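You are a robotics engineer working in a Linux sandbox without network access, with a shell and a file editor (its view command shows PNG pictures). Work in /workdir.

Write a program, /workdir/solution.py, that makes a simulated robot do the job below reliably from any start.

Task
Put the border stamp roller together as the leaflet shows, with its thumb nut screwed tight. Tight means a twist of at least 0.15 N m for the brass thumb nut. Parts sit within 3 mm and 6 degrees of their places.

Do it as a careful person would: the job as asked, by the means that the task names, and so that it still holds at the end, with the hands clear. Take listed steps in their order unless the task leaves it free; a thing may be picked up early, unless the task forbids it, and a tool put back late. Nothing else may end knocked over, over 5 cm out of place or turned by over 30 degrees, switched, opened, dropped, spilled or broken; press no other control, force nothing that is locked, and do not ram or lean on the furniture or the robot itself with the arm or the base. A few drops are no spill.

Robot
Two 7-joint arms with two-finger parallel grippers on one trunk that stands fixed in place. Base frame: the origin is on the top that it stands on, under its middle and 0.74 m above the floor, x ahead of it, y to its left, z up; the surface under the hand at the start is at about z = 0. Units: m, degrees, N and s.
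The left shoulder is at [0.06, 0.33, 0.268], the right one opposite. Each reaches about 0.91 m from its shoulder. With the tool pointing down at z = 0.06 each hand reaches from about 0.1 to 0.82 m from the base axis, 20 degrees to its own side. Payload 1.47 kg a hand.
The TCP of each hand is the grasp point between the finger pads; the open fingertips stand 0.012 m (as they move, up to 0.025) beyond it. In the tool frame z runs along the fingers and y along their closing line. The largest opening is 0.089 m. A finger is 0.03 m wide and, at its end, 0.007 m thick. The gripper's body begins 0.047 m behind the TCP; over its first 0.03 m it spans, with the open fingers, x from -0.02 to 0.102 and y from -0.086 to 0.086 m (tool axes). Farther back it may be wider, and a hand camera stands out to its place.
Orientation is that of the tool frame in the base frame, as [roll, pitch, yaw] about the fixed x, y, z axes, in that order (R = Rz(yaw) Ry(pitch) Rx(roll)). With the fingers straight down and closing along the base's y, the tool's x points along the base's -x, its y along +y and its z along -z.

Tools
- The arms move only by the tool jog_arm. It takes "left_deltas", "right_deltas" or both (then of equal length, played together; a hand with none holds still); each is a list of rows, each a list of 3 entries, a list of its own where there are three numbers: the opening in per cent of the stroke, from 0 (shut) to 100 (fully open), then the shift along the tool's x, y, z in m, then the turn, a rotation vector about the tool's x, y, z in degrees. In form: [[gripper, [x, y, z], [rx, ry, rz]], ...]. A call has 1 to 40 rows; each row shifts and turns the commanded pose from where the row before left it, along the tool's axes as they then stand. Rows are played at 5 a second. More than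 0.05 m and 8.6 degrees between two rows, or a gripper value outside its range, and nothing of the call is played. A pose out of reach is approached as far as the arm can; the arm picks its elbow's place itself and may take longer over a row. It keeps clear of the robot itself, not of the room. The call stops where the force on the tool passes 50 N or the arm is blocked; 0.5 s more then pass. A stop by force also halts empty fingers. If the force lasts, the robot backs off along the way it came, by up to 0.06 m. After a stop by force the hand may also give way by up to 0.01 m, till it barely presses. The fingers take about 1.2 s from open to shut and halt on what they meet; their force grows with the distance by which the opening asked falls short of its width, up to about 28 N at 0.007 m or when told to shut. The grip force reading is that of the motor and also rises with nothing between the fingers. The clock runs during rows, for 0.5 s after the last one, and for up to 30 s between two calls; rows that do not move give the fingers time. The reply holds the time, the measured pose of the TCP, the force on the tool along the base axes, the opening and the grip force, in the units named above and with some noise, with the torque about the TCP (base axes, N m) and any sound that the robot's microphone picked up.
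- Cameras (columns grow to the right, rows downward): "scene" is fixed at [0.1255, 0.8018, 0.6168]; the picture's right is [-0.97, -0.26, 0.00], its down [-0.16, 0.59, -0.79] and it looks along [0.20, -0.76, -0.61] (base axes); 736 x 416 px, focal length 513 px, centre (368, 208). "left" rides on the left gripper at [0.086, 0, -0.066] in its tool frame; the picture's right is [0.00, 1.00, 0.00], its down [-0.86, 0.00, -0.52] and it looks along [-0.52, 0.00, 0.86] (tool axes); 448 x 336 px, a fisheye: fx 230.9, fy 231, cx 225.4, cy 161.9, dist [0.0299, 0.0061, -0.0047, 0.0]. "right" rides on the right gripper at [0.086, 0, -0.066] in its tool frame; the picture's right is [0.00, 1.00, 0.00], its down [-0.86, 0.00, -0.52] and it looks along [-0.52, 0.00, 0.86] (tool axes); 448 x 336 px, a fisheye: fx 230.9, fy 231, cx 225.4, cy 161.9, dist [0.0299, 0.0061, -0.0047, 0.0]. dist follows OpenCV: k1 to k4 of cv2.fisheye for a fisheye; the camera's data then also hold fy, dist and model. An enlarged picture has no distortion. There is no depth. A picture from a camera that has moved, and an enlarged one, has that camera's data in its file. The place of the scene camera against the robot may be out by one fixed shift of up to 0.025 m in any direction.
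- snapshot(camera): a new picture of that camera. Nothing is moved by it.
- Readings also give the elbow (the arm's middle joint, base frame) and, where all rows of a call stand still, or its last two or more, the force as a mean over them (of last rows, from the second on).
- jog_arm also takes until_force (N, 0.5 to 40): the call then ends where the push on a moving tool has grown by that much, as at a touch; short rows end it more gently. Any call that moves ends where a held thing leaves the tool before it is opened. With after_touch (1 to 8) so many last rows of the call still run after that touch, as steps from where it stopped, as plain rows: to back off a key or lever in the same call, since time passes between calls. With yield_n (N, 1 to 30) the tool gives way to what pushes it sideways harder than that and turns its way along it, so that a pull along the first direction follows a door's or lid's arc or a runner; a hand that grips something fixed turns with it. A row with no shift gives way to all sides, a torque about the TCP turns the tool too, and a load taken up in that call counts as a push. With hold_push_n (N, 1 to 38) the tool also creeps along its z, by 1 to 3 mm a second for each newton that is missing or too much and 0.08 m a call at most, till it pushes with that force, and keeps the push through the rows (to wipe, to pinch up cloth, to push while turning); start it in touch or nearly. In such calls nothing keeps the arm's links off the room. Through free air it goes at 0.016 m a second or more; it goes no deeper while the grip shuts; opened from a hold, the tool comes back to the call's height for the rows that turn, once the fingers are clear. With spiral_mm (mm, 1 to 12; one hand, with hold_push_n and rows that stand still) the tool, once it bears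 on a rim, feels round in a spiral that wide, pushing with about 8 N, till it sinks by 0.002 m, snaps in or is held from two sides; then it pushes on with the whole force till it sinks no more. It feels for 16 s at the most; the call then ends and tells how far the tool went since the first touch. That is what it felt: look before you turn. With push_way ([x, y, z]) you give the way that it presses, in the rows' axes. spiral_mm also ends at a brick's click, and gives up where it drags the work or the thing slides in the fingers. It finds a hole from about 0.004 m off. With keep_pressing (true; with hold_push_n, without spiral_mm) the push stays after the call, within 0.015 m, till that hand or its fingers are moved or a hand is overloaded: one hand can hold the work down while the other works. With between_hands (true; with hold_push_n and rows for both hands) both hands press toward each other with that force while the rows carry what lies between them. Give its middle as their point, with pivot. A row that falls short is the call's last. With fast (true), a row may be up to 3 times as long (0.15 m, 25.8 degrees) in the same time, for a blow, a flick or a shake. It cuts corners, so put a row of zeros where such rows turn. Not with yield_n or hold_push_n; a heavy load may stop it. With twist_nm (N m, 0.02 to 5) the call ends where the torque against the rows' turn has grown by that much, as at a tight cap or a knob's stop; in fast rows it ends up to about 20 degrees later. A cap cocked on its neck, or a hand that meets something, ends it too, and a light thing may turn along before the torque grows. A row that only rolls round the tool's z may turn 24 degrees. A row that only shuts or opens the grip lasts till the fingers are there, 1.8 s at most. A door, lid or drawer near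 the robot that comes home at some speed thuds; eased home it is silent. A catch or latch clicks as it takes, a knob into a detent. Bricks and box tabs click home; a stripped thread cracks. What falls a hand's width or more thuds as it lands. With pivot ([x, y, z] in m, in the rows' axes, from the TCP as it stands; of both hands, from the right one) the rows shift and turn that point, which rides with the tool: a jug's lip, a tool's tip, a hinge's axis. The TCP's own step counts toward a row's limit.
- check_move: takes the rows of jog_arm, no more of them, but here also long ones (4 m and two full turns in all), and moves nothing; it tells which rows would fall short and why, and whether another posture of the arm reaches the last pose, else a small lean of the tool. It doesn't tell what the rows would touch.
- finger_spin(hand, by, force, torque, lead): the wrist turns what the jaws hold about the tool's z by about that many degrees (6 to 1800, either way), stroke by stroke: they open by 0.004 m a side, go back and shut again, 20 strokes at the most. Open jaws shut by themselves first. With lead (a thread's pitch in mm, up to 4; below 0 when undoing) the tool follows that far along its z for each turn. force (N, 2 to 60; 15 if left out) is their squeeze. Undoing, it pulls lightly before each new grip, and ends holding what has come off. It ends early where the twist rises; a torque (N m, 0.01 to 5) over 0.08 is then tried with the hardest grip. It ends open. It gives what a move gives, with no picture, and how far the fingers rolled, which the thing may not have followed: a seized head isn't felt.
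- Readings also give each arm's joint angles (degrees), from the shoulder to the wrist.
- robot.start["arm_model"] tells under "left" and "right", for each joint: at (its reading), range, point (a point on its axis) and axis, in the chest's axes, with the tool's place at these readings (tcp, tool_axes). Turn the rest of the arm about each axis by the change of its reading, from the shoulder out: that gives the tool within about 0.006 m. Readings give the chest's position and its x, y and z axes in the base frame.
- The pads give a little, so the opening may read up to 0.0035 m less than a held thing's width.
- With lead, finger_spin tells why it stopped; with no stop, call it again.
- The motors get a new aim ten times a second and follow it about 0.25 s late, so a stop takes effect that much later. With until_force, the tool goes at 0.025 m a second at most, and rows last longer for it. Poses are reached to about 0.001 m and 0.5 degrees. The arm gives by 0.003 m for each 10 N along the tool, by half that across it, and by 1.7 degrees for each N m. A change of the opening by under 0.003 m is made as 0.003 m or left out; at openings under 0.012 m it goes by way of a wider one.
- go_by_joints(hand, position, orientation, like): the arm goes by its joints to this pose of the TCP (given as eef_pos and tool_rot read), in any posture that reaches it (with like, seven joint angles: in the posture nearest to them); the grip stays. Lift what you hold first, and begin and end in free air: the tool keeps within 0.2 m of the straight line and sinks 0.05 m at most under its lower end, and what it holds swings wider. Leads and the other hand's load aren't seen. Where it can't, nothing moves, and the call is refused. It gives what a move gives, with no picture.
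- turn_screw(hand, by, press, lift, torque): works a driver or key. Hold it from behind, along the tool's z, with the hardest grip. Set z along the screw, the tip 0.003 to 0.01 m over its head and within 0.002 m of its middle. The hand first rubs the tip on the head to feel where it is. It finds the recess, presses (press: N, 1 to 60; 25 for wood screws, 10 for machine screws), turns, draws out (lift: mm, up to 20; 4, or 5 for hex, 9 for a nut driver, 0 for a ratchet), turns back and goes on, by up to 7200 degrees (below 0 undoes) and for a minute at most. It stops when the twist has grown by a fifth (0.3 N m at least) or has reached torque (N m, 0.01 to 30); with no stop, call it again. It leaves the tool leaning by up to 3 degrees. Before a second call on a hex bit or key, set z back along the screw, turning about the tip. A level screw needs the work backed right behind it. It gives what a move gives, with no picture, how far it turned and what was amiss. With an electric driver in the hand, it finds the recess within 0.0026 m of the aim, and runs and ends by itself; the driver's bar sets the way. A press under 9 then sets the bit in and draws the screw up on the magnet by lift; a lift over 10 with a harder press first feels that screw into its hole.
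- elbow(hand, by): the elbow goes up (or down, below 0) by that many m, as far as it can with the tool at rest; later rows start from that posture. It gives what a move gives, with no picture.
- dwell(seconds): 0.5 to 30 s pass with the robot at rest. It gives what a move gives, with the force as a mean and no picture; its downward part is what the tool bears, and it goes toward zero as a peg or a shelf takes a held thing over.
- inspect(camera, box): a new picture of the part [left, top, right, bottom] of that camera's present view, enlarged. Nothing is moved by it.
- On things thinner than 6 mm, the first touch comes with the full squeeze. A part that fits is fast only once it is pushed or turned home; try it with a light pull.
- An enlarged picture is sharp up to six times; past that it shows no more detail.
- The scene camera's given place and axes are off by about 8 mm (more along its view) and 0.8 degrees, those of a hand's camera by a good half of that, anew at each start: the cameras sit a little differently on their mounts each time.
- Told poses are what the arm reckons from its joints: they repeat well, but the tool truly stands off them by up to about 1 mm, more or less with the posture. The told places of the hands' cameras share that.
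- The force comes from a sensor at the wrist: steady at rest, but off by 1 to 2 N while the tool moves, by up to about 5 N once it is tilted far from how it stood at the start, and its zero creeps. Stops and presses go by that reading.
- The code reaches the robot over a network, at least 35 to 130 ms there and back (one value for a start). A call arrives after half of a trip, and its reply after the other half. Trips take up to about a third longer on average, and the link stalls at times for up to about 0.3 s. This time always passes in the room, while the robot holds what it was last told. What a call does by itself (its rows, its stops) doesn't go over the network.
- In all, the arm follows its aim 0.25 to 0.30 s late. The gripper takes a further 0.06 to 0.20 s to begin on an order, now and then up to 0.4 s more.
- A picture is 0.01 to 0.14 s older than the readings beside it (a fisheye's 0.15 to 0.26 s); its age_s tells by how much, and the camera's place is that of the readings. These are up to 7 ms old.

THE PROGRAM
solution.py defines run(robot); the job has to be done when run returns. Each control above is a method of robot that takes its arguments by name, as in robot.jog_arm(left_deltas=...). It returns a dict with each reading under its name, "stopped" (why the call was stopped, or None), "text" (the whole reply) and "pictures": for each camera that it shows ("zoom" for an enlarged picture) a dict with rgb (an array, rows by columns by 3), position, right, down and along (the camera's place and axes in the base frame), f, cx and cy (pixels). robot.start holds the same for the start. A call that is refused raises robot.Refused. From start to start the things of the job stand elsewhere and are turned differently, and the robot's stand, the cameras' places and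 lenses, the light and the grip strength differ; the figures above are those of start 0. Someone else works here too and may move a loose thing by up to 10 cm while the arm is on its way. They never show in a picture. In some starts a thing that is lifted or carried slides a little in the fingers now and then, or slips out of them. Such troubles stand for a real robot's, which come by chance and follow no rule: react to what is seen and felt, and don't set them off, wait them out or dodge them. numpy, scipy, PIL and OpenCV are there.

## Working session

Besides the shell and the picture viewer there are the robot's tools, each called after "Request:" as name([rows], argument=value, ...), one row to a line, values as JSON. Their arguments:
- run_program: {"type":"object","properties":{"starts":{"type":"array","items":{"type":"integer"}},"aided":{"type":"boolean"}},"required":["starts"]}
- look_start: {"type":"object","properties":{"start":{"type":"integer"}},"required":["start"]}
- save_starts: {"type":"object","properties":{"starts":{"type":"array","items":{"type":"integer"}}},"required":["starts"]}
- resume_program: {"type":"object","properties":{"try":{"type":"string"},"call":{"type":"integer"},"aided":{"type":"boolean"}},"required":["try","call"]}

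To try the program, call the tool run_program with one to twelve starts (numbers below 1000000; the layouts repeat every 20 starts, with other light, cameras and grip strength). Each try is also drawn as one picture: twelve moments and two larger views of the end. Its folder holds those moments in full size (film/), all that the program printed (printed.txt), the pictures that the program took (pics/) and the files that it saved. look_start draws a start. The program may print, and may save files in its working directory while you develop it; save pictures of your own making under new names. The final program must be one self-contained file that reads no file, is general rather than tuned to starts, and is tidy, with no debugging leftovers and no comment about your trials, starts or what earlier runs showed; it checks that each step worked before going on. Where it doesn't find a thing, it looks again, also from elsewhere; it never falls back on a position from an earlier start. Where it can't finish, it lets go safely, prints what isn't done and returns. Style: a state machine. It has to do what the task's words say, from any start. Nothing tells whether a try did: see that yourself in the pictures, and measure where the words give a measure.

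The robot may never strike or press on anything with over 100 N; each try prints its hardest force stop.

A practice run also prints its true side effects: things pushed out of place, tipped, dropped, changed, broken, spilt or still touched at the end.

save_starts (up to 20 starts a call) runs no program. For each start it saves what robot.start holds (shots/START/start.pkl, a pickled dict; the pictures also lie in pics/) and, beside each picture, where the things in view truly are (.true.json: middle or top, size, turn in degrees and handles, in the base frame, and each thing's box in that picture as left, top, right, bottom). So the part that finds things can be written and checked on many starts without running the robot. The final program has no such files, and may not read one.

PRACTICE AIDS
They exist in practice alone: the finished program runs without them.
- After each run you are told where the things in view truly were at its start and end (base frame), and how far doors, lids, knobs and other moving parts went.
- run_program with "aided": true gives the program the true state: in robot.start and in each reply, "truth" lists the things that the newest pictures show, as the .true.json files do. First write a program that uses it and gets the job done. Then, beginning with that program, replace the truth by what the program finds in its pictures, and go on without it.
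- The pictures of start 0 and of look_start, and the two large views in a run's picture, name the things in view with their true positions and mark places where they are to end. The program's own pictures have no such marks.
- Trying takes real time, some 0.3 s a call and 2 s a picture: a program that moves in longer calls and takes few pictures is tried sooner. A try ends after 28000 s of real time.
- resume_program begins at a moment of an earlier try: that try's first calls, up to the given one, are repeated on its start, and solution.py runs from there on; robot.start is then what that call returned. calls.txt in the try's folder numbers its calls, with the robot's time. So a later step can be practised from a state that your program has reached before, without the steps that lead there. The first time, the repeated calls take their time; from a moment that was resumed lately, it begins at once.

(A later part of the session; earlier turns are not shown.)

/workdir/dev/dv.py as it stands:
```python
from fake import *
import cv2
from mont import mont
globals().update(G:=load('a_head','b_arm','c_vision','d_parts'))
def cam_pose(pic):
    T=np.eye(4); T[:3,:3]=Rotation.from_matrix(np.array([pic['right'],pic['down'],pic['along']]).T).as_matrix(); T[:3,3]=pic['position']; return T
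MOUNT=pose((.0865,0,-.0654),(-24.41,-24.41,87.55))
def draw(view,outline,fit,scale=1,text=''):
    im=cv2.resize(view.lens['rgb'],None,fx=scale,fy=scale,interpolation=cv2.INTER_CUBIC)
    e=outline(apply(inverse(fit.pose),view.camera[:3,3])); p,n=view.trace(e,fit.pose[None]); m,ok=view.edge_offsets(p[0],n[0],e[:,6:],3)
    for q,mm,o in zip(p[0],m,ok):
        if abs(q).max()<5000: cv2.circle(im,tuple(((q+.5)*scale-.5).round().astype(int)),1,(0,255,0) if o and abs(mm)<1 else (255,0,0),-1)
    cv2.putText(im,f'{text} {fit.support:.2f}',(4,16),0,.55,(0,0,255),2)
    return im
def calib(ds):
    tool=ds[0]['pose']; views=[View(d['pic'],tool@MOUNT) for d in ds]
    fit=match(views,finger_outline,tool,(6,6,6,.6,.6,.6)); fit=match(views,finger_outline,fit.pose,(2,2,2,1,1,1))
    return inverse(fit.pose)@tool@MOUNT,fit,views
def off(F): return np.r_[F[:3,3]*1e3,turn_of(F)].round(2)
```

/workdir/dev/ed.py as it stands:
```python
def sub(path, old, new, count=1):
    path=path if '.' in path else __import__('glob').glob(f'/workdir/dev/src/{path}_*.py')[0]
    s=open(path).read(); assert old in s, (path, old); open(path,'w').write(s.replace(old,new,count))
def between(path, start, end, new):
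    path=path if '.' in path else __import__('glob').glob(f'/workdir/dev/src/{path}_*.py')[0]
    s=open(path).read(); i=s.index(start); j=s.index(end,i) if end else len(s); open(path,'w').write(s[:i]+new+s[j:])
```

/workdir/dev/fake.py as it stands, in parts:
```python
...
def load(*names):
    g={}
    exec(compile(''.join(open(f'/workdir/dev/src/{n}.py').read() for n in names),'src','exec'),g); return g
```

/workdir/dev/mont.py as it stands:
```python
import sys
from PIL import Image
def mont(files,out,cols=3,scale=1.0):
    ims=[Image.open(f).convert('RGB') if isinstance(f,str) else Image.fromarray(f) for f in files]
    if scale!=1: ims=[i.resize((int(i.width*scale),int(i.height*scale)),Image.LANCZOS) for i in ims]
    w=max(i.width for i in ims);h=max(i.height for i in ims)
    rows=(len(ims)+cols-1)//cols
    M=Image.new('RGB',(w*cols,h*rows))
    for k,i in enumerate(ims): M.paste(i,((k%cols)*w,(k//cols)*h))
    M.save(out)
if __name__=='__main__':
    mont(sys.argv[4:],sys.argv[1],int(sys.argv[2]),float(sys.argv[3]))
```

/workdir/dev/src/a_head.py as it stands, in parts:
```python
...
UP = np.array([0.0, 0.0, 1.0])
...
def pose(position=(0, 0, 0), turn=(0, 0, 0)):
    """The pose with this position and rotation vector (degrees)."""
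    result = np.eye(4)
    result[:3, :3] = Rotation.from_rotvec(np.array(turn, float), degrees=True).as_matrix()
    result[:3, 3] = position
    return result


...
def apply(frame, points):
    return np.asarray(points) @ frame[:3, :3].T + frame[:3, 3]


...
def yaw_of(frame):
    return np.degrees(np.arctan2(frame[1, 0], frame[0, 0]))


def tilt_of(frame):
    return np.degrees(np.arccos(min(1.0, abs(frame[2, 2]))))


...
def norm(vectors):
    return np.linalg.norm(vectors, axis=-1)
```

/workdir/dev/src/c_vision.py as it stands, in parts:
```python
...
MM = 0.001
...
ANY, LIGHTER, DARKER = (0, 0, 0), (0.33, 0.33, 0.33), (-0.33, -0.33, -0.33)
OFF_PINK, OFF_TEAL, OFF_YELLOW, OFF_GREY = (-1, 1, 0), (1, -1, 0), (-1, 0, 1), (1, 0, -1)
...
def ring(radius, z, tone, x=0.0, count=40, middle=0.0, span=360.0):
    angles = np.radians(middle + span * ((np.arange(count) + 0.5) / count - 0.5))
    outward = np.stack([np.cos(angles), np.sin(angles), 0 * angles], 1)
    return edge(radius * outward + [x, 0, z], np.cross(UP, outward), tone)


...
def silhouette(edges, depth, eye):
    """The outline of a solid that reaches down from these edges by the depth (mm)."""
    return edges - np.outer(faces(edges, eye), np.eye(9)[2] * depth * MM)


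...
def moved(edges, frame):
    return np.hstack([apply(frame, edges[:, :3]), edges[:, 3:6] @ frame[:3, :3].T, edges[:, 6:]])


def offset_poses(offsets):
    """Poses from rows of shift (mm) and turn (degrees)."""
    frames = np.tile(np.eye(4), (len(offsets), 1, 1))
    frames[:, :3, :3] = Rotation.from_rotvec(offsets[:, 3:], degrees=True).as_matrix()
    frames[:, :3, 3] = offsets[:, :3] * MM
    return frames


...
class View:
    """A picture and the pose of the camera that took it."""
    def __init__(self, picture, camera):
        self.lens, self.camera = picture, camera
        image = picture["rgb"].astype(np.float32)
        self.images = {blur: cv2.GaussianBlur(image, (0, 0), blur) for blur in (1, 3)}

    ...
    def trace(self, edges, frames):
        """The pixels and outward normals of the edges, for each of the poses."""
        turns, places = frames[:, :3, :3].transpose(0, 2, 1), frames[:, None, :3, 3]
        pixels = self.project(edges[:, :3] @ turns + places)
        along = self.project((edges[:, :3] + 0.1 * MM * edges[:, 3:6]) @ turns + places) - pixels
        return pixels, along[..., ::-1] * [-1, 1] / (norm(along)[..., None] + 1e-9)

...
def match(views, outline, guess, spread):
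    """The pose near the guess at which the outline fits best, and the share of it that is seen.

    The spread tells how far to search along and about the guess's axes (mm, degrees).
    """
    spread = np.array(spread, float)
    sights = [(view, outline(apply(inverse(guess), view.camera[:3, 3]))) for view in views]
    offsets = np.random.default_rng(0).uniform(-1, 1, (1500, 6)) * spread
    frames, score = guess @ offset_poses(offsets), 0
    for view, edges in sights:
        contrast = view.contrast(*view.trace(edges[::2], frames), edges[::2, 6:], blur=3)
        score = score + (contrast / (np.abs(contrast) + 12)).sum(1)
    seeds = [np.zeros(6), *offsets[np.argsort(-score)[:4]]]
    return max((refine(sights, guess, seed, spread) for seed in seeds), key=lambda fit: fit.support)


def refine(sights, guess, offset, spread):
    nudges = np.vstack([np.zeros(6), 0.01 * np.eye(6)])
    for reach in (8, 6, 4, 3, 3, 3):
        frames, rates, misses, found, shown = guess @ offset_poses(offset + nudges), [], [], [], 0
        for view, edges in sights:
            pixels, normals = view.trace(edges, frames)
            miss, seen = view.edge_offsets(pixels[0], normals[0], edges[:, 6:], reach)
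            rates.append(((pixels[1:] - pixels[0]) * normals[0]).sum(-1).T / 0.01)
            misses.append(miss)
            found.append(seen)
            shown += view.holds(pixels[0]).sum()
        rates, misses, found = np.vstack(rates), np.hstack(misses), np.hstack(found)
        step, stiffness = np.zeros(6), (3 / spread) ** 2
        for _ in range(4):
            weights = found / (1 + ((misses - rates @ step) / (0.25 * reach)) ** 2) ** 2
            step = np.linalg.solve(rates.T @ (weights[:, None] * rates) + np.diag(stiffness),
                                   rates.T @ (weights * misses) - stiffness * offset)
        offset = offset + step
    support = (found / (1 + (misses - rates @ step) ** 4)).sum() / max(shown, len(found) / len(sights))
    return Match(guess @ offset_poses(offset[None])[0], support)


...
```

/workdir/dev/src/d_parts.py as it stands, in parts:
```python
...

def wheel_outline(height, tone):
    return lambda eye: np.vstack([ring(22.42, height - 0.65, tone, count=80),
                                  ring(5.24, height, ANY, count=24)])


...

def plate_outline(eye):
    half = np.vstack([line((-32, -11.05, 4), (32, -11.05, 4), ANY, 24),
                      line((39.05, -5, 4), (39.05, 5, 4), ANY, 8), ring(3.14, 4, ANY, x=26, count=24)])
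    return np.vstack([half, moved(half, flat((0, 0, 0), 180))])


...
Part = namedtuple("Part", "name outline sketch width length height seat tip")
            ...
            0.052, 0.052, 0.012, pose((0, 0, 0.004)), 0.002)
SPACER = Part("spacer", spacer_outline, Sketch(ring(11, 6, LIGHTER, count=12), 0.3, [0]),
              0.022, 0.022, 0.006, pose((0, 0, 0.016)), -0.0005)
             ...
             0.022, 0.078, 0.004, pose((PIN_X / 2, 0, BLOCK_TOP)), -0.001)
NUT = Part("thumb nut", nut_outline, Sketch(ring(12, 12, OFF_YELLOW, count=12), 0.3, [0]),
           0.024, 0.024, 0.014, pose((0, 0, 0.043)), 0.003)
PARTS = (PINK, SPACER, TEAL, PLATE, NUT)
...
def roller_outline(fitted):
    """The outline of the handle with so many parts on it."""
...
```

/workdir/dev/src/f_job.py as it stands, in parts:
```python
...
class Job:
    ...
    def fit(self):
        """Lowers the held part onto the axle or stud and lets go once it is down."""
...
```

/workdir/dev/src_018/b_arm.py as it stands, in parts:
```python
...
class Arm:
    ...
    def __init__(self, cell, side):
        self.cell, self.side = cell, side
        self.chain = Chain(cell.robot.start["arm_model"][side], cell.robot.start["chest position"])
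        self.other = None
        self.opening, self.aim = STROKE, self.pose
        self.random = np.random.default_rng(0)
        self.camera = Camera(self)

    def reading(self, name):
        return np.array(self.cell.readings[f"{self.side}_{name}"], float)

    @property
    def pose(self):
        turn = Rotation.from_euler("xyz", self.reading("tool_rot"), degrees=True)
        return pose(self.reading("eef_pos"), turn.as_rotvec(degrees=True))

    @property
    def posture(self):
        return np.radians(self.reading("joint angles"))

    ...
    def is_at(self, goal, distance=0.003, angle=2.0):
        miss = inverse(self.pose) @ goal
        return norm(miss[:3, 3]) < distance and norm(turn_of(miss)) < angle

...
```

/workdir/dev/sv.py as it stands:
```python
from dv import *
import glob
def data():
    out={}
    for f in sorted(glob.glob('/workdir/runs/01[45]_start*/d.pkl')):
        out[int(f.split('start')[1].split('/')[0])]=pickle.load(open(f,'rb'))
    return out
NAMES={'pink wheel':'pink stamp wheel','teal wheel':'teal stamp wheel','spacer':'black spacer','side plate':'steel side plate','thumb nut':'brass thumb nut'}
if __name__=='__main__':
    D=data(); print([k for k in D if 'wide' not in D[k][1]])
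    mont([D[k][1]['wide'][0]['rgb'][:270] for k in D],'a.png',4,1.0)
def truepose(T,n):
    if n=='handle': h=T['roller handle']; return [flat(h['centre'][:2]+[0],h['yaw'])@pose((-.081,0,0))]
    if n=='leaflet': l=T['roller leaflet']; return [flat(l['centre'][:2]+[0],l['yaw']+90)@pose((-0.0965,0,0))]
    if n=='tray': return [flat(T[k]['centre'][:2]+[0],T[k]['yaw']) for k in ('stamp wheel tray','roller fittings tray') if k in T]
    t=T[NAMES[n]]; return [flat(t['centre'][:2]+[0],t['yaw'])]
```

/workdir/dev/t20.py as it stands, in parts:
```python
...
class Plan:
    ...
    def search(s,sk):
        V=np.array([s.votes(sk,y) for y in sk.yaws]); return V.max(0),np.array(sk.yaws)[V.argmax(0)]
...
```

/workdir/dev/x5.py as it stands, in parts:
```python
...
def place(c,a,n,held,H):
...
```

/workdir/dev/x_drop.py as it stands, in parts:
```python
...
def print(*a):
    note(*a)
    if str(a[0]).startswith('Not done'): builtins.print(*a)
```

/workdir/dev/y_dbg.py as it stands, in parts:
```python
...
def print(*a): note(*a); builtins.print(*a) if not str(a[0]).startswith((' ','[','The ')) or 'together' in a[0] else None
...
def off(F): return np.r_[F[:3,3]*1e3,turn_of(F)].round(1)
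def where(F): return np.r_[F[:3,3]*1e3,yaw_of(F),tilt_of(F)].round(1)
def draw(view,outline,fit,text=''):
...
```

```bash
cd /workdir/dev; cat > drops.py <<'E'
import sys,glob,re
for d in sorted(glob.glob(f'/workdir/runs/{sys.argv[1]}_start*')):
    L=open(d+'/dbg.txt').read().split('\n'); print('==',d.split('/')[-1])
    idx=[i for i,l in enumerate(L) if 'TEST DROP' in l or 'left the tool' in l and not l.startswith(' ')]
    for a,b in zip(idx,idx[1:]+[len(L)]):
        seg=L[a:b]; name=re.search(r'DROP (pink wheel|teal wheel|spacer|side plate|thumb nut)',L[a])
        name=name.group(1) if name else None
        tr=next((re.search(r'true (.*)',l).group(1) for l in seg if name and f' {name} ' in l and 'true' in l),'')
        st=[]
        for l in seg[1:]:
            m=re.match(r'\[\d+\] (\w+)',l)
            if m and m.group(1)!='RECOVER': st.append(m.group(1)[:3].lower())
            elif l and l[0] not in ' [': st.append('<'+('on' if l.endswith('is on.') else l.split(': ')[-1][-22:])+'>')
        st=' '.join(st); st=st[:st.index('<on>')+4] if '<on>' in st else st
        print(' ',L[a].split('DROP ')[-1][:32].ljust(26),tr.ljust(32),st[:170])
E
python3 drops.py 020
```

```text
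== 020_start54
  pink wheel tray 31.        [332. 306.   6.] -87.0 0         sur fet fit
  pink wheel [-27.  -4.].    [207. 217.   0.] -36.0 180       sur fet fit
  pink wheel [-20. -15.].    [174. 177.   0.] -37.0 0         sur fet fit che <on>
  spacer tray 87.            [289.  54.   8.] -118.0 62       sur <cer is not to be seen.> sur <cer is not to be seen.> sur <cer is not to be seen.> sur <cer is not to be seen.> sur <cer is not to be seen.> giv <humb nut is not tigh
== 020_start55
  pink wheel tray 7.         [338. 268.   6.] -81.0 0         sur fet fit
  pink wheel [-10.  27.].                                     sur <eel is not to be seen.> sur <eel is not to be seen.> sur <eel is not to be seen.> sur <eel is not to be seen.> sur <eel is not to be seen.> giv <humb nut is not tigh
== 020_start56
  pink wheel tray 51.        [278. 266.   6.] -92.0 0         sur fet fit
  pink wheel [-20. -19.].    [168. 122.   0.] -173.0 180      sur fet fit
  pink wheel [14. 29.].      [290. 116.   3.] 153.0 174       sur fet fit che <on>
  spacer tray 47.            [227. -57.   6.] -139.0 0        sur fet <ot where it should be.> sur fet <ot where it should be.> sur fet <y of the left fingers.> sur fet <y of the left fingers.> sur fet <y of the left fingers.> giv <
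== 020_start57
  pink wheel tray 6.         [403. 355.   6.] -86.0 0         sur fet fit
  pink wheel [-20. -12.].    [155. 187.   0.] 27.0 180        sur fet fit
  pink wheel [ -5. -38.].    [194. 140.   0.] -22.0 180       sur fet fit che <on>
  spacer tray 77.            [228. -21.   0.] -81.0 0         sur fet fit
  spacer [-19.  17.].        [228. 183.  16.] 121.0 0         sur fet fit
  spacer [-5.  2.].          [221. 207.   0.] -26.0 0         sur fet fit che <on>
  teal wheel tray 91.        [286. 317.  13.] -88.0 15        sur fet <old of the teal wheel.> sur fet fit
  teal wheel [ 7. 21.].      [287. 211.   0.] 97.0 180        sur fet fit
  teal wheel [18. 29.].      [279. 165.   8.] 48.0 161        sur fet set sur fet fit che <on>
  side plate tray 55.        [283. -60.  15.] -81.0 2         sur fet fit
  side plate [ 2. 11.].      [296. 161.   0.] 159.0 0         sur fet fit
  side plate [28. 19.].      [301. 142.   0.] -54.0 180       sur fet fit che <on>
  thumb nut tray 8.          [ 223. -154.    6.] -81.0 0      sur fet fit
  thumb nut [-7. 33.].       [262. 197.   0.] 27.0 180        sur fet <ot where it should be.> sur fet <ot where it should be.> sur fet <ot where it should be.> sur fet <ot where it should be.> sur fet <ot where it should be.> giv <
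== 020_start58
  pink wheel tray 43.        [324. 265.   6.] -77.0 0         sur fet fit
  pink wheel [-26. -14.].                                     sur <eel is not to be seen.> sur <eel is not to be seen.> sur <eel is not to be seen.> sur <eel is not to be seen.> sur <eel is not to be seen.> giv <humb nut is not tigh
== 020_start59
  pink wheel tray 74.        [321. 259.  16.] -106.0 0        sur fet fit
  pink wheel [-9. 10.].      [244. 243.   0.] -171.0 180      sur fet fit
  pink wheel [-2. -2.].      [193. 157.   0.] 134.0 0         sur fet fit che <on>
  spacer tray 17.            [315. -44.  10.] -102.0 23       sur fet set sur fet fit
  spacer [-21.  -5.].        [232. 188.  16.] 142.0 0         sur fet fit
  spacer [10. 10.].          [271. 175.  16.] 122.0 0         sur fet <ot where it should be.> sur fet fit che <on>
  teal wheel tray 39.        [292. 338.   6.] -106.0 0        sur fet fit
  teal wheel [21. -0.].      [269. 163.  42.] 173.0 20        sur fet set sur fet fit
  teal wheel [ 14. -31.].    [236. 138.   9.] 99.0 22         sur fet set sur fet fit che <on>
  side plate tray 80.        [359. -28.  13.] -97.0 11        sur fet set sur fet fit
  side plate [-18. -17.].    [237. 161.  31.] 130.0 5         sur arr <r is not where it was.> sur fet <old of the side plate.> sur arr sur fet fit
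  side plate [-12.  14.].    [333. 180.  32.] -52.0 5         sur <ate is not to be seen.> sur <ate is not to be seen.> sur fet <old of the side plate.> sur <ate is not to be seen.> sur fet <ot where it should be.> giv <humb nut is 
```

```bash
cd /workdir/dev; python3 - <<'E'
import pickle,glob
import numpy as np
from PIL import Image
from mont import mont
ims=[]
for s in (54,55,58,59):
    w=sorted(glob.glob(f'/workdir/runs/020_start{s}/pics/*_left.png'))
    ims+=[np.array(Image.open(f).convert('RGB'))[:220] for f in w[-4:-1]]
mont(ims,'a.png',3,1.0)
ims=[]
for s,n in ((56,'spacer'),(57,'thumb nut'),(59,'side plate')):
    L=pickle.load(open(f'/workdir/runs/020_start{s}/log.pkl','rb'))
    I=[i for i,l in enumerate(L) if l['tag']==n and l['state']=='fetch']
    print(s,[(i+1,round(L[i]['support'],2)) for i in I[-14:]])
    ims+=[f'/workdir/runs/020_start{s}/v{i+1:03d}.jpg' for i in (I[-1],I[-3],I[-6])]
L=pickle.load(open(f'/workdir/runs/020_start57/log.pkl','rb'))
I=[i for i,l in enumerate(L) if l['tag']=='pink wheel' and l['state']=='fetch']
ims+=[L[i]['pic']['rgb'] for i in (I[0],I[4],I[5])]
mont(ims,'b.png',4,0.7)
E
```

```text
56 [(96, np.float64(0.75)), (97, np.float64(0.75)), (98, np.float64(0.43)), (99, np.float64(0.44)), (106, np.float64(0.76)), (107, np.float64(0.76)), (108, np.float64(0.39)), (109, np.float64(0.3)), (116, np.float64(0.7)), (117, np.float64(0.7)), (124, np.float64(0.75)), (125, np.float64(0.79)), (132, np.float64(0.77)), (133, np.float64(0.77))]
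57 [(194, np.float64(0.94)), (195, np.float64(0.91)), (198, np.float64(0.94)), (199, np.float64(0.91)), (206, np.float64(0.31)), (207, np.float64(0.26)), (211, np.float64(0.3)), (212, np.float64(0.29)), (216, np.float64(0.3)), (217, np.float64(0.3)), (221, np.float64(0.27)), (222, np.float64(0.27)), (226, np.float64(0.35)), (227, np.float64(0.31))]
59 [(222, np.float64(0.99)), (226, np.float64(1.0)), (227, np.float64(1.0)), (273, np.float64(0.69)), (274, np.float64(1.0)), (275, np.float64(1.0)), (283, np.float64(1.0)), (284, np.float64(1.0)), (470, np.float64(0.46)), (471, np.float64(0.35)), (472, np.float64(0.46)), (473, np.float64(0.45)), (606, np.float64(0.18)), (607, np.float64(0.18))]
```

View /workdir/dev/a.png

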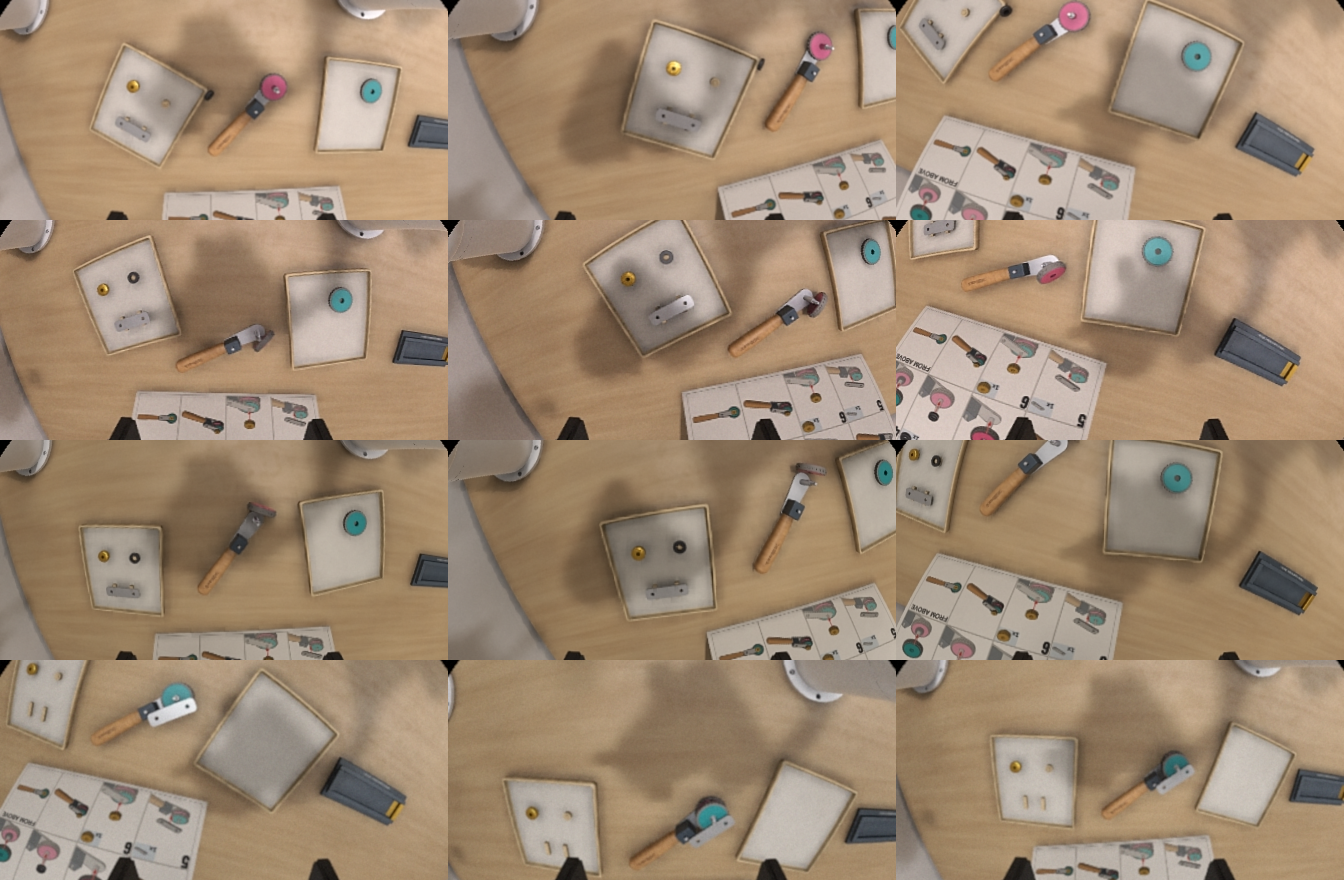

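View /workdir/dev/b.png

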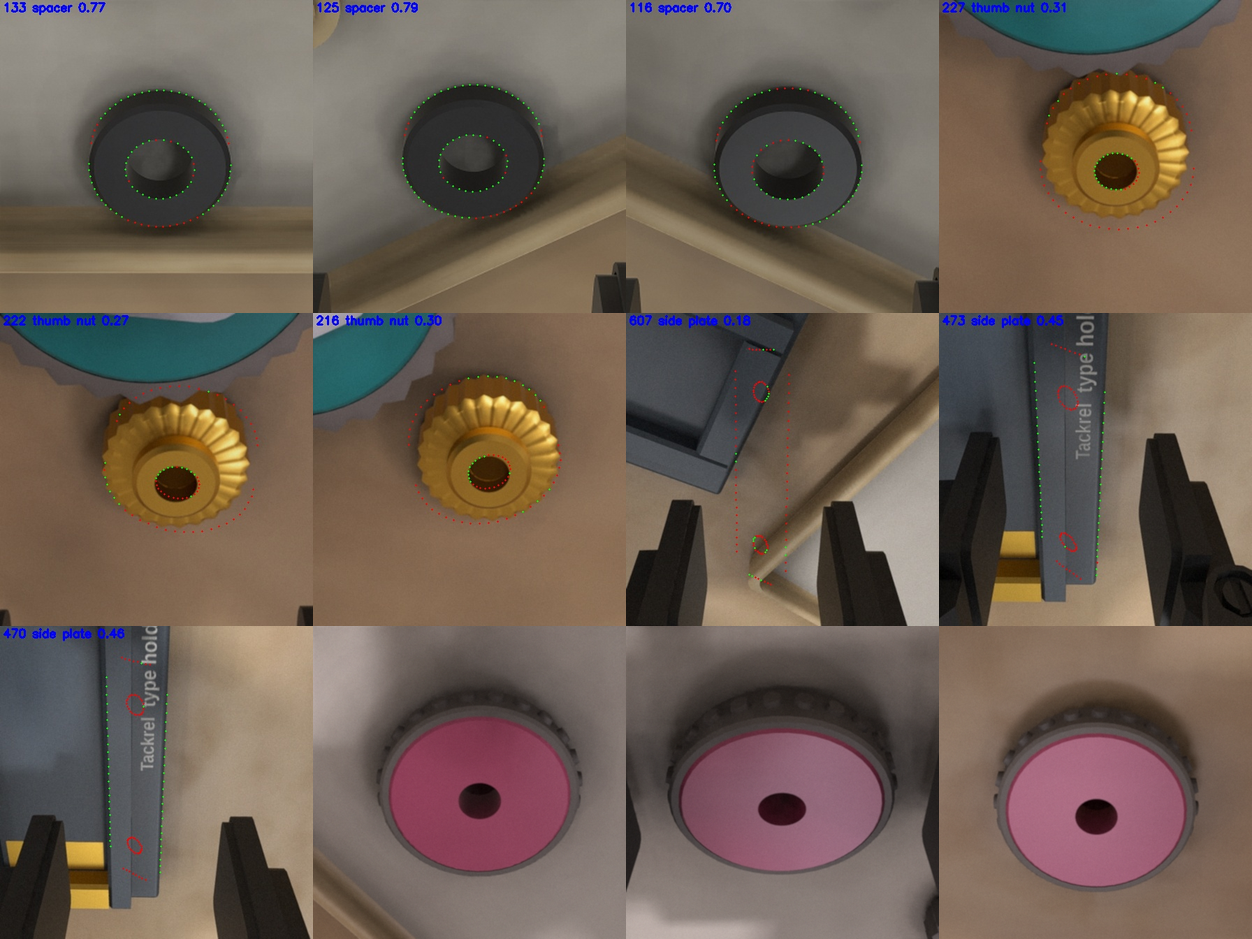

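```bash
cd /workdir; grep -B7 "no proper hold of the teal" runs/020_start57/dbg.txt | cut -c1-170; sed -n '/TEST DROP side plate \[-18/,/TEST DROP side plate \[-12/p' runs/020_start59/dbg.txt | grep -v "thumb nut\|RECOVER" | cut -c1-160 | head -60; grep -B4 "spacer is not where" runs/020_start59/dbg.txt | cut -c1-160; grep "pink wheel" runs/020_start57/dbg.txt | sed -n '1,12p' | cut -c1-130
```

```text
    v117 side plate 0.78 at [ 300.3 -115.7   11.2   99.3    2.6] d [ 0.2 -0.3  3.2 -2.7]  true [ 296. -114.   14.] -81.0 0
    v118 thumb nut 0.97 at [ 226.  -161.4    6.4    1.8    0. ] d [ 0.  -3.4 -1.6  1.8]  true [ 223. -162.    6.] -81.0 0
[403] FETCH fitted=2
    v119 teal wheel 1.00 at [284.4 316.9  12.7  -0.2  15.3] d [-3.5 -1.9  1.3 -0. ]  true [286. 317.  13.] -88.0 15
      [417] left jog_arm 11 {'until_force': 4.0} [285.8 317.2  37.4 -90.1   0.1] F [-0.3 -1.3  0. ] Tz 0.01 w 64.0  
    v120 teal wheel 0.92 at [284.3 316.7  13.   -0.2  15.1] d [-0.2 -0.2  0.2 -0. ]  true [286. 317.  13.] -88.0 15
      [421] left jog_arm 1 {} [288.4 317.   43.7 -90.    1.1] F [-4.3 -1.4 16.5] Tz 0.02 w 36.7  
Fetch: the left hand has no proper hold of the teal wheel.
Fit: TEST DROP side plate [-18. -17.].
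[773] SURVEY fitted=3
    v231 roller 0.68 at [250.4 180.4   0.7 -39.8   0. ] d [-1.5 -0.7  0.2  0.2] 
    v232 side plate 0.23 at [283.7 143.5   7.7  -2.6   0. ] d [ 1.4 -2.7 -0.3 -8.6]  true [237. 161.  31.] 130.0 5
    v233 side plate 0.25 at [283.3 143.4   9.2  -2.3   3.3] d [ 1.  -2.7  1.2 -8.4]  true [237. 161.  31.] 130.0 5
    v234 side plate 0.22 at [260.9 170.4   8.7  82.1   0. ] d [1.7 3.5 0.7 4.1]  true [237. 161.  31.] 130.0 5
    v235 side plate 0.27 at [257.2 166.8   6.2  86.5  23.4] d [-2.6  6.5 -1.8  6.4]  true [237. 161.  31.] 130.0 5
    v236 side plate 0.78 at [236.7 161.   31.4 129.9   0. ] d [-2.9  4.3 23.4 -2.1]  true [237. 161.  31.] 130.0 5
    v237 side plate 0.34 at [238.7 167.   10.2 131.3  13.1] d [ 0.2 -1.2  2.2 -1.5]  true [237. 161.  31.] 130.0 5
[780] ARRANGE fitted=3
    v239 roller 0.35 at [248.2 182.3   0.4 -39.5   0. ] d [-2.9 -0.  -0.1  0.2] 
Arrange: the roller is not where it was.
[793] SURVEY fitted=3
    v240 roller 0.67 at [250.3 180.1   0.5 -39.7   0. ] d [-1.3 -1.   0.   0.3] 
    v241 side plate 0.22 at [256.  170.2   7.4  93.5   0. ] d [-1.8  2.  -0.6  3.5]  true [237. 161.  31.] 130.0 5
    v242 side plate 0.22 at [257.4 169.7   7.4  89.8   3.1] d [-2.3  0.6 -0.6 -0.1]  true [237. 161.  31.] 130.0 5
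    v243 side plate 0.23 at [283.  146.5  11.4   5.5   0. ] d [ 1.2  2.4  3.4 -0.5]  true [237. 161.  31.] 130.0 5
    v244 side plate 0.23 at [283.6 146.5   9.4   5.3   3.5] d [ 1.9  2.3  1.4 -0.8]  true [237. 161.  31.] 130.0 5
    v245 side plate 0.23 at [246.9 195.3   8.   18.9   0. ] d [ 2.6 -1.5 -0.   0.9]  true [237. 161.  31.] 130.0 5
    v246 side plate 0.28 at [245.1 195.5   7.6  21.2   8.1] d [ 0.9 -0.8 -0.4  3. ]  true [237. 161.  31.] 130.0 5
    v247 side plate 0.34 at [372.  515.5   7.   90.    0. ] d [-5.1 -5.5 -1.  -6. ]  true [237. 161.  31.] 130.0 5
    v248 side plate 0.46 at [372.  519.2   9.9  95.4  24.3] d [-1.4 -5.9  1.9  1.6]  true [237. 161.  31.] 130.0 5
    v249 side plate 0.28 at [257.1 166.6  31.2  81.9   0. ] d [ 0.6 -3.1  1.2 -8.1]  true [237. 161.  31.] 130.0 5
    v250 side plate 0.30 at [254.9 166.3  29.8  86.5   4.3] d [ 0.3 -0.9 -0.2 -3.5]  true [237. 161.  31.] 130.0 5
    v251 side plate 0.29 at [279.3 140.   31.1  -1.7   0. ] d [ 1.1 -2.1  1.1 -7.7]  true [237. 161.  31.] 130.0 5
    v252 side plate 0.32 at [278.1 143.5  30.2   6.6   7. ] d [0.2 1.5 0.2 0.5]  true [237. 161.  31.] 130.0 5
    v253 side plate 0.19 at [327.1 620.5  34.5  17.5   0. ] d [-0.8  5.3  4.5 -6.5]  true [237. 161.  31.] 130.0 5
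    v254 side plate 0.35 at [333.6 621.5  39.   35.4  38. ] d [5.5 3.6 9.  4.9]  true [237. 161.  31.] 130.0 5
    v255 side plate 0.36 at [354.2 620.   30.9  89.9   0. ] d [-0.   1.8  0.9 -0.1]  true [237. 161.  31.] 130.0 5
    v256 side plate 0.40 at [355.1 620.3  29.7  90.4   8.4] d [ 0.3  0.9 -0.3  0.5]  true [237. 161.  31.] 130.0 5
    v258 side plate 0.25 at [263.6 178.7   8.7  72.    0. ] d [ 1.4 -3.4  0.7 -6. ]  true [237. 161.  31.] 130.0 5
    v259 side plate 0.35 at [261.1 182.1  11.7  78.4  14.3] d [ 4.2 -0.2  3.7  0.6]  true [237. 161.  31.] 130.0 5
    v260 side plate 0.25 at [281.5 152.2   8.9  -3.7   0. ] d [ 1.5 -1.8  0.9 -3.7]  true [237. 161.  31.] 130.0 5
    v261 side plate 0.31 at [280.9 150.8   9.   -6.1  12.3] d [ 0.9 -3.2  1.  -6.6]  true [237. 161.  31.] 130.0 5
    v262 side plate 0.26 at [245.4 204.8   8.1  13.8   0. ] d [ 2.8 -2.1  0.1 -4.2]  true [237. 161.  31.] 130.0 5
    v263 side plate 0.29 at [243.5 204.8   7.4  18.3  16.7] d [ 1.  -1.6 -0.6 -0.8]  true [237. 161.  31.] 130.0 5
    v264 side plate 0.20 at [318.6 150.1   8.5 156.7   0. ] d [-3.1  1.   0.5 -5.3]  true [237. 161.  31.] 130.0 5
    v265 side plate 0.30 at [313.6 147.1   5.3 155.9  22.6] d [ 0.8  5.4 -2.7 -6. ]  true [237. 161.  31.] 130.0 5
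    v266 side plate 0.41 at [271.  165.2  27.7 140.4   0. ] d [ 0.2 -1.6 -2.3  8.4]  true [237. 161.  31.] 130.0 5
    v267 side plate 0.46 at [270.1 162.6  30.7 138.5   6.5] d [-1.1  0.9  0.7  6.4]  true [237. 161.  31.] 130.0 5
    v268 side plate 0.33 at [245.2 186.6  31.6  12.1   0. ] d [1.3 0.5 1.6 6.1]  true [237. 161.  31.] 130.0 5
    v269 side plate 0.35 at [245.7 183.8  30.3   3.6   3.8] d [ 1.5 -2.4  0.3 -2.4]  true [237. 161.  31.] 130.0 5
    v270 side plate 0.17 at [265.6 142.5  32.2  16.5   0. ] d [2.5 4.1 2.2 4.5]  true [237. 161.  31.] 130.0 5
    v271 side plate 0.28 at [266.2 140.   29.2  17.9   8.1] d [ 2.6  1.5 -0.8  6.1]  true [237. 161.  31.] 130.0 5
    v272 side plate 0.81 at [236.2 157.5  36.4 129.5   0. ] d [-3.5  2.9  6.4 -2.5]  true [237. 161.  31.] 130.0 5
[808] FETCH fitted=3
    v273 side plate 0.69 at [238.6 158.6  34.7 130.2   0.1] d [-0.7 -2.6 -1.7  0.7]  true [237. 161.  31.] 130.0 5
    v274 side plate 1.00 at [237.5 160.8  31.8 130.4   5.1] d [ 1.8 -3.1 -4.6  0.8]  true [237. 161.  31.] 130.0 5
      [821] left jog_arm 7 {'until_force': 4.0} [250.7 145.1  57.4 -49.7   0.1] F [0.1 0.1 0.2] Tz 0.0 w 37.2 stopped in row 7 (left hand): the force on the too
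    v275 side plate 1.00 at [237.4 161.1  31.7 129.8   5.2] d [ 0.3 -0.1 -0.2 -0.5]  true [236. 161.  31.] 130.0 5
      [824] left jog_arm 1 {'until_force': 4.0} [249.8 144.9  57.2 -49.9   0.2] F [-0.2  0.3  0.6] Tz 0.02 w 37.2 stopped in row 1 (left hand): the force on the
      [826] left jog_arm 1 {} [250.1 144.8  58.2 -49.9   0.1] F [ 0.3  0.2 -0.3] Tz 0.01 w 0.0  
Fetch: the left hand has no proper hold of the side plate.
[831] SURVEY fitted=3
    v276 roller 0.81 at [250.7 180.3   0.3 -39.9   0. ] d [-1.2 -0.6 -0.2  0.1] 
    v277 side plate 1.00 at [227.1 150.9   1.  148.1   0. ] d [-0.5 -1.3 -7.  -1.9]  true [227. 151.   0.] 148.0 0
[838] ARRANGE fitted=3
    v279 roller 0.75 at [251.  180.9   0.5 -39.9   0. ] d [-0.2  0.7  0.   0.1] 
      [852] left jog_arm 12 {'until_force': 4.0} [291.1 147.2  33.6 -40.    0.2] F [0.2 0.1 0. ] Tz 0.0 w 41.2  
      [854] left jog_arm 1 {} [290.8 147.3  33.4 -40.    0.2] F [0.1 0.1 0.2] Tz 0.01 w 22.0  
    v131 spacer 0.69 at [270.  175.   17.8  -0.    1.3] d [-1.6  0.   1.6 -0. ]  true [271. 175.  16.] 122.0 0
      [370] left jog_arm 10 {'until_force': 4.0} [262.3 177.3  41.9 165.1   0.1] F [ 0.2  0.  -0.5] Tz -0.02 w 30.4  
    v132 spacer 0.20 at [270.5 174.6  17.1   0.    0. ] d [ 0.3 -0.3 -0.5  0. ]  true [271. 175.  16.] 122.0 0
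    v133 spacer 0.32 at [269.8 174.6  17.5  -0.1   4.8] d [-0.4 -0.3 -0.1  0. ]  true [271. 175.  16.] 122.0 0
Fetch: the spacer is not where it should be.
    v4 pink wheel 1.00 at [409.4 360.6   6.8   0.    0. ] d [ 1.4  2.6 -1.2  0. ]  true [406. 359.   6.] -84.0 0
    v13 pink wheel 1.00 at [406.1 359.9   6.7   0.    0. ] d [-3.4 -0.6 -0.1 -0. ]  true [406. 359.   6.] -84.0 0
    v14 pink wheel 0.77 at [406.1 359.8   6.9  -0.    0.1] d [ 0.  -0.1  0.2 -0. ]  true [406. 359.   6.] -84.0 0
    v15 pink wheel 0.93 at [406.4 360.3   6.5  -0.    0.8] d [ 0.3  0.4 -0.1  0. ]  true [406. 359.   6.] -84.0 0
Fit: TEST DROP pink wheel tray 6.
    v17 pink wheel 0.99 at [405.8 355.7   6.4   0.    0. ] d [ 1.8  3.7 -1.6  0. ]  true [403. 355.   6.] -86.0 0
    v25 pink wheel 1.00 at [402.7 355.7   6.9   0.    0. ] d [-3.2  0.   0.5 -0. ]  true [403. 355.   6.] -86.0 0
    v26 pink wheel 0.86 at [402.6 355.3   6.5   0.    0.1] d [-0.1 -0.4 -0.4  0. ]  true [403. 355.   6.] -86.0 0
    v28 pink wheel 0.88 at [229.8 161.3  63.1 -50.2   0.9] d [ 0.9  0.  -0.2  0. ]  true [231. 162.  63.] 119.0 0
Fit: TEST DROP pink wheel [-20. -12.].
    v30 pink wheel 1.00 at [156.8 186.8  -0.2   0.    0. ] d [-1.2  2.8 -8.2  0. ]  true [155. 187.   0.] 27.0 180
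    v39 pink wheel 1.00 at [154.3 187.6   0.4   0.    0. ] d [-2.5  0.8  0.7  0. ]  true [155. 187.   0.] 27.0 180
```

```bash
cd /workdir/dev; cp -r src src_020; cat t25.py | head -30; cat fake.py | head -30; python3 - <<'E'
import pickle,glob,collections,numpy as np
NAMES={'pink wheel':'pink stamp wheel','teal wheel':'teal stamp wheel','spacer':'black spacer','side plate':'steel side plate','thumb nut':'brass thumb nut'}
R=collections.defaultdict(list)
for f in glob.glob('/workdir/runs/0[12][90]_*/log.pkl'):
    for l in pickle.load(open(f,'rb')):
        t=l.get('truth',{}).get(NAMES.get(l['tag']))
        if t: R[l['tag'],l['state']=='survey',np.linalg.norm(np.array(t['centre'][:2])-l['pose'][:2,3])<.008].append(l['support'])
for k in sorted(R): print(k,len(R[k]),np.percentile(R[k],[0,5,25,50,95,100]).round(2))
E
```

```text
from sv import *
globals().update(load('a_head','b_arm','c_vision','d_parts','e_bench'))
D=data()
for k in D:
    T=D[k][0]; c=Cell(Fake(k-20)); b=Bench(c); t0=time.time(); plan=Plan(View(*D[k][1]['wide']))
    c.leaflet_foot=next(plan.candidates(LEAFLET_SKETCH)); plan.close(c.leaflet_foot,-0.006,1,.23)
    for arm in (c.left,c.right): plan.close(pose(arm.chain.points[0]),-1,.07,.07)
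    b.trays=list(islice(plan.candidates(TRAY_SKETCH,apart=.17),2))
    rank=lambda cands,n: next((i for i,g in enumerate(islice(cands,8)) if norm((g-truepose(T,n)[0])[:2,3])<.02),-1)
    out=[len(b.trays),rank(plan.candidates(HANDLE_SKETCH),'handle')]; H=truepose(T,'handle')[0]; plan.close(H,.038,.18,.014)
    for p in PARTS:
        out.append(rank(plan.candidates(p.sketch,.008),p.name)); b.loose[p.name]=truepose(T,p.name)[0]
        if p is not PINK: plan.close(b.loose[p.name],-p.length/2,p.length/2,p.width/2)
    t1=time.time(); W=b.best_workplace(); pts=b.obstacles()
    print(k,out,'foot',c.leaflet_foot[:2,3],'now',round(b.work_room(H,pts),3),'best',W[:2,3],round(yaw_of(W)),round(b.work_room(W,pts),3),round(t1-t0,1),round(time.time()-t1,1))
import pickle,sys,json,time
import numpy as np
np.set_printoptions(precision=4,suppress=True,linewidth=200)
class Fake:
    class Refused(Exception): pass
    def __init__(s,i): s.start=pickle.load(open(f'/workdir/shots/{i}/start.pkl','rb'))
def truth(i):
    T={}
    for c in ['scene','left','right']:
        for t in json.load(open(f'/workdir/shots/{i}/pics/000_{c}.true.json'))['things']: T[t['name']]=t
    return T
def load(*names):
    g={}
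    exec(compile(''.join(open(f'/workdir/dev/src/{n}.py').read() for n in names),'src','exec'),g); return g
('pink wheel', False, np.True_) 87 [0.77 0.8  0.87 0.9  1.   1.  ]
('pink wheel', True, np.True_) 43 [0.59 0.99 1.   1.   1.   1.  ]
('side plate', False, np.False_) 6 [0.18 0.18 0.23 0.4  0.46 0.46]
('side plate', False, np.True_) 87 [0.58 0.65 0.75 0.99 1.   1.  ]
('side plate', True, np.False_) 462 [0.   0.17 0.23 0.3  0.47 0.85]
('side plate', True, np.True_) 192 [0.25 0.33 0.77 0.8  0.97 1.  ]
('spacer', False, np.True_) 106 [0.2  0.45 0.61 0.69 0.85 0.91]
('spacer', True, np.False_) 282 [0.   0.08 0.15 0.19 0.33 0.5 ]
('spacer', True, np.True_) 181 [0.15 0.19 0.34 0.75 0.84 0.92]
('teal wheel', False, np.False_) 4 [0. 0. 0. 0. 0. 0.]
('teal wheel', False, np.True_) 59 [0.73 0.82 0.88 0.92 1.   1.  ]
('teal wheel', True, np.False_) 2 [0.28 0.28 0.28 0.28 0.29 0.29]
('teal wheel', True, np.True_) 104 [0.19 0.98 0.99 1.   1.   1.  ]
('thumb nut', False, np.True_) 51 [0.26 0.28 0.74 0.84 0.95 0.96]
('thumb nut', True, np.True_) 161 [0.43 0.59 0.96 0.97 0.98 0.98]
```

```bash
cd /workdir/dev; python3 - <<'E'
from ed import *
sub('a','''    return np.degrees(np.arccos(min(1.0, abs(frame[2, 2]))))''','''    return np.degrees(np.arccos(np.clip(frame[2, 2], -1, 1)))''')
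sub('y_dbg.py','yaw_of(F),tilt_of(F)]','yaw_of(F),min(tilt_of(F),180-tilt_of(F)) if F[2,2]<0 and J.left.is_at(F) or F[2,2]<0 and J.right.is_at(F) else tilt_of(F)]')
sub('c','for blur in (1, 3)}','for blur in (1, 3, 8)}')
between('c','    offsets = np.random.default_rng(0).uniform','def refine','''    random = np.random.default_rng(0)
    offsets = random.uniform(-1, 1, (1000, 6)) * spread
    for blur, scatter in ((8, 0.2), (8, 0.08), (3, 0.04), (3, 0)):
        frames, score = guess @ offset_poses(offsets), 0
        for view, edges in sights:
            contrast = view.contrast(*view.trace(edges[::2], frames), edges[::2, 6:], blur)
            score = score + (contrast / (np.abs(contrast) + 12)).sum(1)
        best = offsets[np.argsort(-score)[:10]]
        offsets = np.vstack([best, *(best + scatter * spread * random.normal(size=(30, 10, 6)))])
    return max((refine(sights, guess, seed, spread) for seed in (np.zeros(6), *best[::4])),
               key=lambda fit: fit.support)


''')
between('d','def wheel_outline','def plate_outline','''def turned_over(height):
    """The frame of a part of this height (m) that has been turned upside down in its place."""
    return pose(UP * height, (180, 0, 0))


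def either_side(height, upper, lower=None):
    """The outline of a part (height in mm) from those of its upper and its lower side."""
    over = turned_over(height * MM)
    return lambda eye: upper(eye) if eye[2] > height * MM / 2 else moved((lower or upper)(apply(over, eye)), over)


def wheel_outline(height, tone):
    face = np.vstack([ring(22.42, height - 0.65, tone, count=80), ring(5.24, height, ANY, count=24)])
    return either_side(height, lambda eye: face)


def spacer_outline(eye):
    return np.vstack([silhouette(ring(10.9, 5.4, LIGHTER, count=60), 4.7, eye), ring(5.27, 6, ANY, count=30)])


def knurl(top, eye):
    rim = ring(11.64, top, OFF_YELLOW, count=48)
    flanks = rim.copy()
    flanks[:, 3:6] += 0.45 * np.cross(rim[:, 3:6], UP) * np.tile([[-1], [1]], (24, 1))
    flanks[:, 2] = silhouette(rim, 8.5, eye)[:, 2]
    return flanks


def nut_head_outline(eye):
    return np.vstack([knurl(13.2, eye), ring(3.36, 14, ANY, count=28)])


def nut_collar_outline(eye):
    return np.vstack([knurl(9.3, eye), ring(3.36, 14, ANY, count=20), ring(6.3, 14, ANY, count=16)])


''')
sub('d','Part("spacer", spacer_outline,','Part("spacer", either_side(6, spacer_outline),')
sub('d','Part("thumb nut", nut_outline,','Part("thumb nut", either_side(14, nut_head_outline, nut_collar_outline),')
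E
cat > t31.py <<'E'
# regression of match against logged results
from dv import *
import glob,collections,sys
from multiprocessing import Pool
NAMES={'pink wheel':'pink stamp wheel','teal wheel':'teal stamp wheel','spacer':'black spacer','side plate':'steel side plate','thumb nut':'brass thumb nut'}
def job(f):
    out=[]
    for i,l in enumerate(pickle.load(open(f,'rb'))):
        if l['tag']=='fingers' or l['support']<.4 or i%2: continue
        o=roller_outline(l['fitted']) if l['tag']=='roller' else next(p.outline for p in PARTS if p.name==l['tag'])
        t=time.time(); m=match([View(l['pic'],l['camera'])],o,l['guess'],l['spread'])
        out.append((l['tag'],m.support-l['support'],norm((m.pose-l['pose'])[:3,3])*1e3,time.time()-t,f.split('/')[-2],i+1,l['support'],l['state']))
    return out
if __name__=='__main__':
    R=sum(Pool(4).map(job,sorted(glob.glob('/workdir/runs/019_*/log.pkl')+glob.glob('/workdir/runs/020_start5[679]/log.pkl'))),[])
    for tag in sorted({r[0] for r in R}):
        a=np.array([r[1:4] for r in R if r[0]==tag]); print(tag,len(a),'dsupport',np.percentile(a[:,0],[0,2,50,98,100]).round(2),'dpos',np.percentile(a[:,1],[50,95,100]).round(2),'t',a[:,2].mean().round(2))
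    print([(r[0],r[4],r[5],round(r[6],2),round(r[1],2),r[7]) for r in R if r[1]<-.1])
E
nproc; OMP_NUM_THREADS=1 python3 t31.py | sed 's/np.float64//g'
```

```text
2
pink wheel 43 dsupport [-0.02 -0.02  0.    0.01  0.01] dpos [0.01 0.08 2.1 ] t 0.08
roller 133 dsupport [-0.32 -0.01 -0.    0.    0.01] dpos [0.   0.02 3.09] t 0.1
side plate 123 dsupport [-0.29 -0.28 -0.    0.24  0.47] dpos [ 0.02 11.24 15.54] t 0.06
spacer 93 dsupport [-0.04 -0.02  0.    0.07  0.25] dpos [0.01 0.82 5.89] t 0.07
teal wheel 76 dsupport [-0.19 -0.01  0.    0.01  0.02] dpos [0.02 0.08 3.79] t 0.07
thumb nut 100 dsupport [-0.12 -0.02  0.    0.01  0.04] dpos [0.03 0.2  0.91] t 0.06
[('roller', '019_start49', 69, (0.8), (-0.32), 'survey'), ('thumb nut', '020_start57', 209, (0.43), (-0.12), 'survey'), ('roller', '020_start59', 167, (0.45), (-0.17), 'survey'), ('teal wheel', '020_start59', 191, (0.99), (-0.19), 'survey'), ('side plate', '020_start59', 219, (0.86), (-0.19), 'survey'), ('side plate', '020_start59', 267, (0.46), (-0.28), 'survey'), ('side plate', '020_start59', 329, (0.46), (-0.25), 'survey'), ('side plate', '020_start59', 345, (0.47), (-0.17), 'survey'), ('side plate', '020_start59', 351, (0.46), (-0.15), 'survey'), ('side plate', '020_start59', 353, (0.48), (-0.29), 'survey'), ('side plate', '020_start59', 401, (0.46), (-0.23), 'survey'), ('side plate', '020_start59', 419, (0.5), (-0.26), 'survey'), ('side plate', '020_start59', 465, (0.47), (-0.2), 'survey'), ('side plate', '020_start59', 519, (0.45), (-0.25), 'survey'), ('side plate', '020_start59', 523, (0.43), (-0.16), 'survey'), ('side plate', '020_start59', 529, (0.48), (-0.26), 'survey'), ('side plate', '020_start59', 537, (0.5), (-0.22), 'survey'), ('side plate', '020_start59', 577, (0.45), (-0.26), 'survey'), ('side plate',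 '020_start59', 581, (0.48), (-0.26), 'survey'), ('side plate', '020_start59', 589, (0.5), (-0.28), 'survey'), ('side plate', '020_start59', 595, (0.52), (-0.27), 'survey'), ('side plate', '020_start59', 601, (0.47), (-0.18), 'survey')]
```

```bash
cd /workdir/dev; python3 - <<'E'
from ed import *
between('c','    random = np.random.default_rng(0)\n    offsets','def refine','''    random = np.random.default_rng(0)
    seeds = random.uniform(-1, 1, (1200, 6)) * spread
    seeds = seeds[np.argsort(-agreement(sights, guess @ offset_poses(seeds), (3, 8)))[:16]]
    for scatter, blurs in ((0.16, (3, 8)), (0.08, (3, 8)), (0.04, (3,))):
        tries = seeds + scatter * spread * np.vstack([np.zeros((1, 16, 6)), random.normal(size=(24, 16, 6))])
        scores = agreement(sights, guess @ offset_poses(tries.reshape(-1, 6)), blurs).reshape(-1, 16)
        seeds = tries[scores.argmax(0), range(16)][np.argsort(-scores.max(0))]
    return max((refine(sights, guess, seed, spread) for seed in (np.zeros(6), *seeds[:4])),
               key=lambda fit: fit.support)


def agreement(sights, frames, blurs):
    """For each of the poses, how well the outline lies on edges of the blurred pictures."""
    score = 0
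    for view, edges in sights:
        pixels, normals = view.trace(edges[::2], frames)
        for blur in blurs:
            contrast = view.contrast(pixels, normals, edges[::2, 6:], blur)
            score = score + (contrast / (np.abs(contrast) + 12)).sum(1)
    return score


''')
E
sed -i 's/Pool(4)/Pool(2)/; s/if r\[1\]<-.1\]/if r[1]<-.1 and r[6]>.55]/' t31.py; OMP_NUM_THREADS=1 python3 t31.py | sed 's/np.float64//g'
```

```text
pink wheel 43 dsupport [-0.01 -0.01  0.    0.01  0.01] dpos [0.01 0.05 2.11] t 0.05
roller 133 dsupport [-0.01 -0.01  0.    0.01  0.01] dpos [0.01 0.02 0.06] t 0.07
side plate 123 dsupport [-0.26 -0.04  0.    0.04  0.39] dpos [ 0.02 10.95 16.02] t 0.05
spacer 93 dsupport [-0.03 -0.01  0.    0.02  0.25] dpos [0.01 0.15 5.88] t 0.05
teal wheel 76 dsupport [-0.2  -0.01  0.    0.01  0.01] dpos [0.02 0.07 3.79] t 0.05
thumb nut 100 dsupport [-0.13 -0.01  0.    0.01  0.04] dpos [0.04 0.18 1.33] t 0.04
[('teal wheel', '020_start59', 191, (0.99), (-0.2), 'survey')]
```

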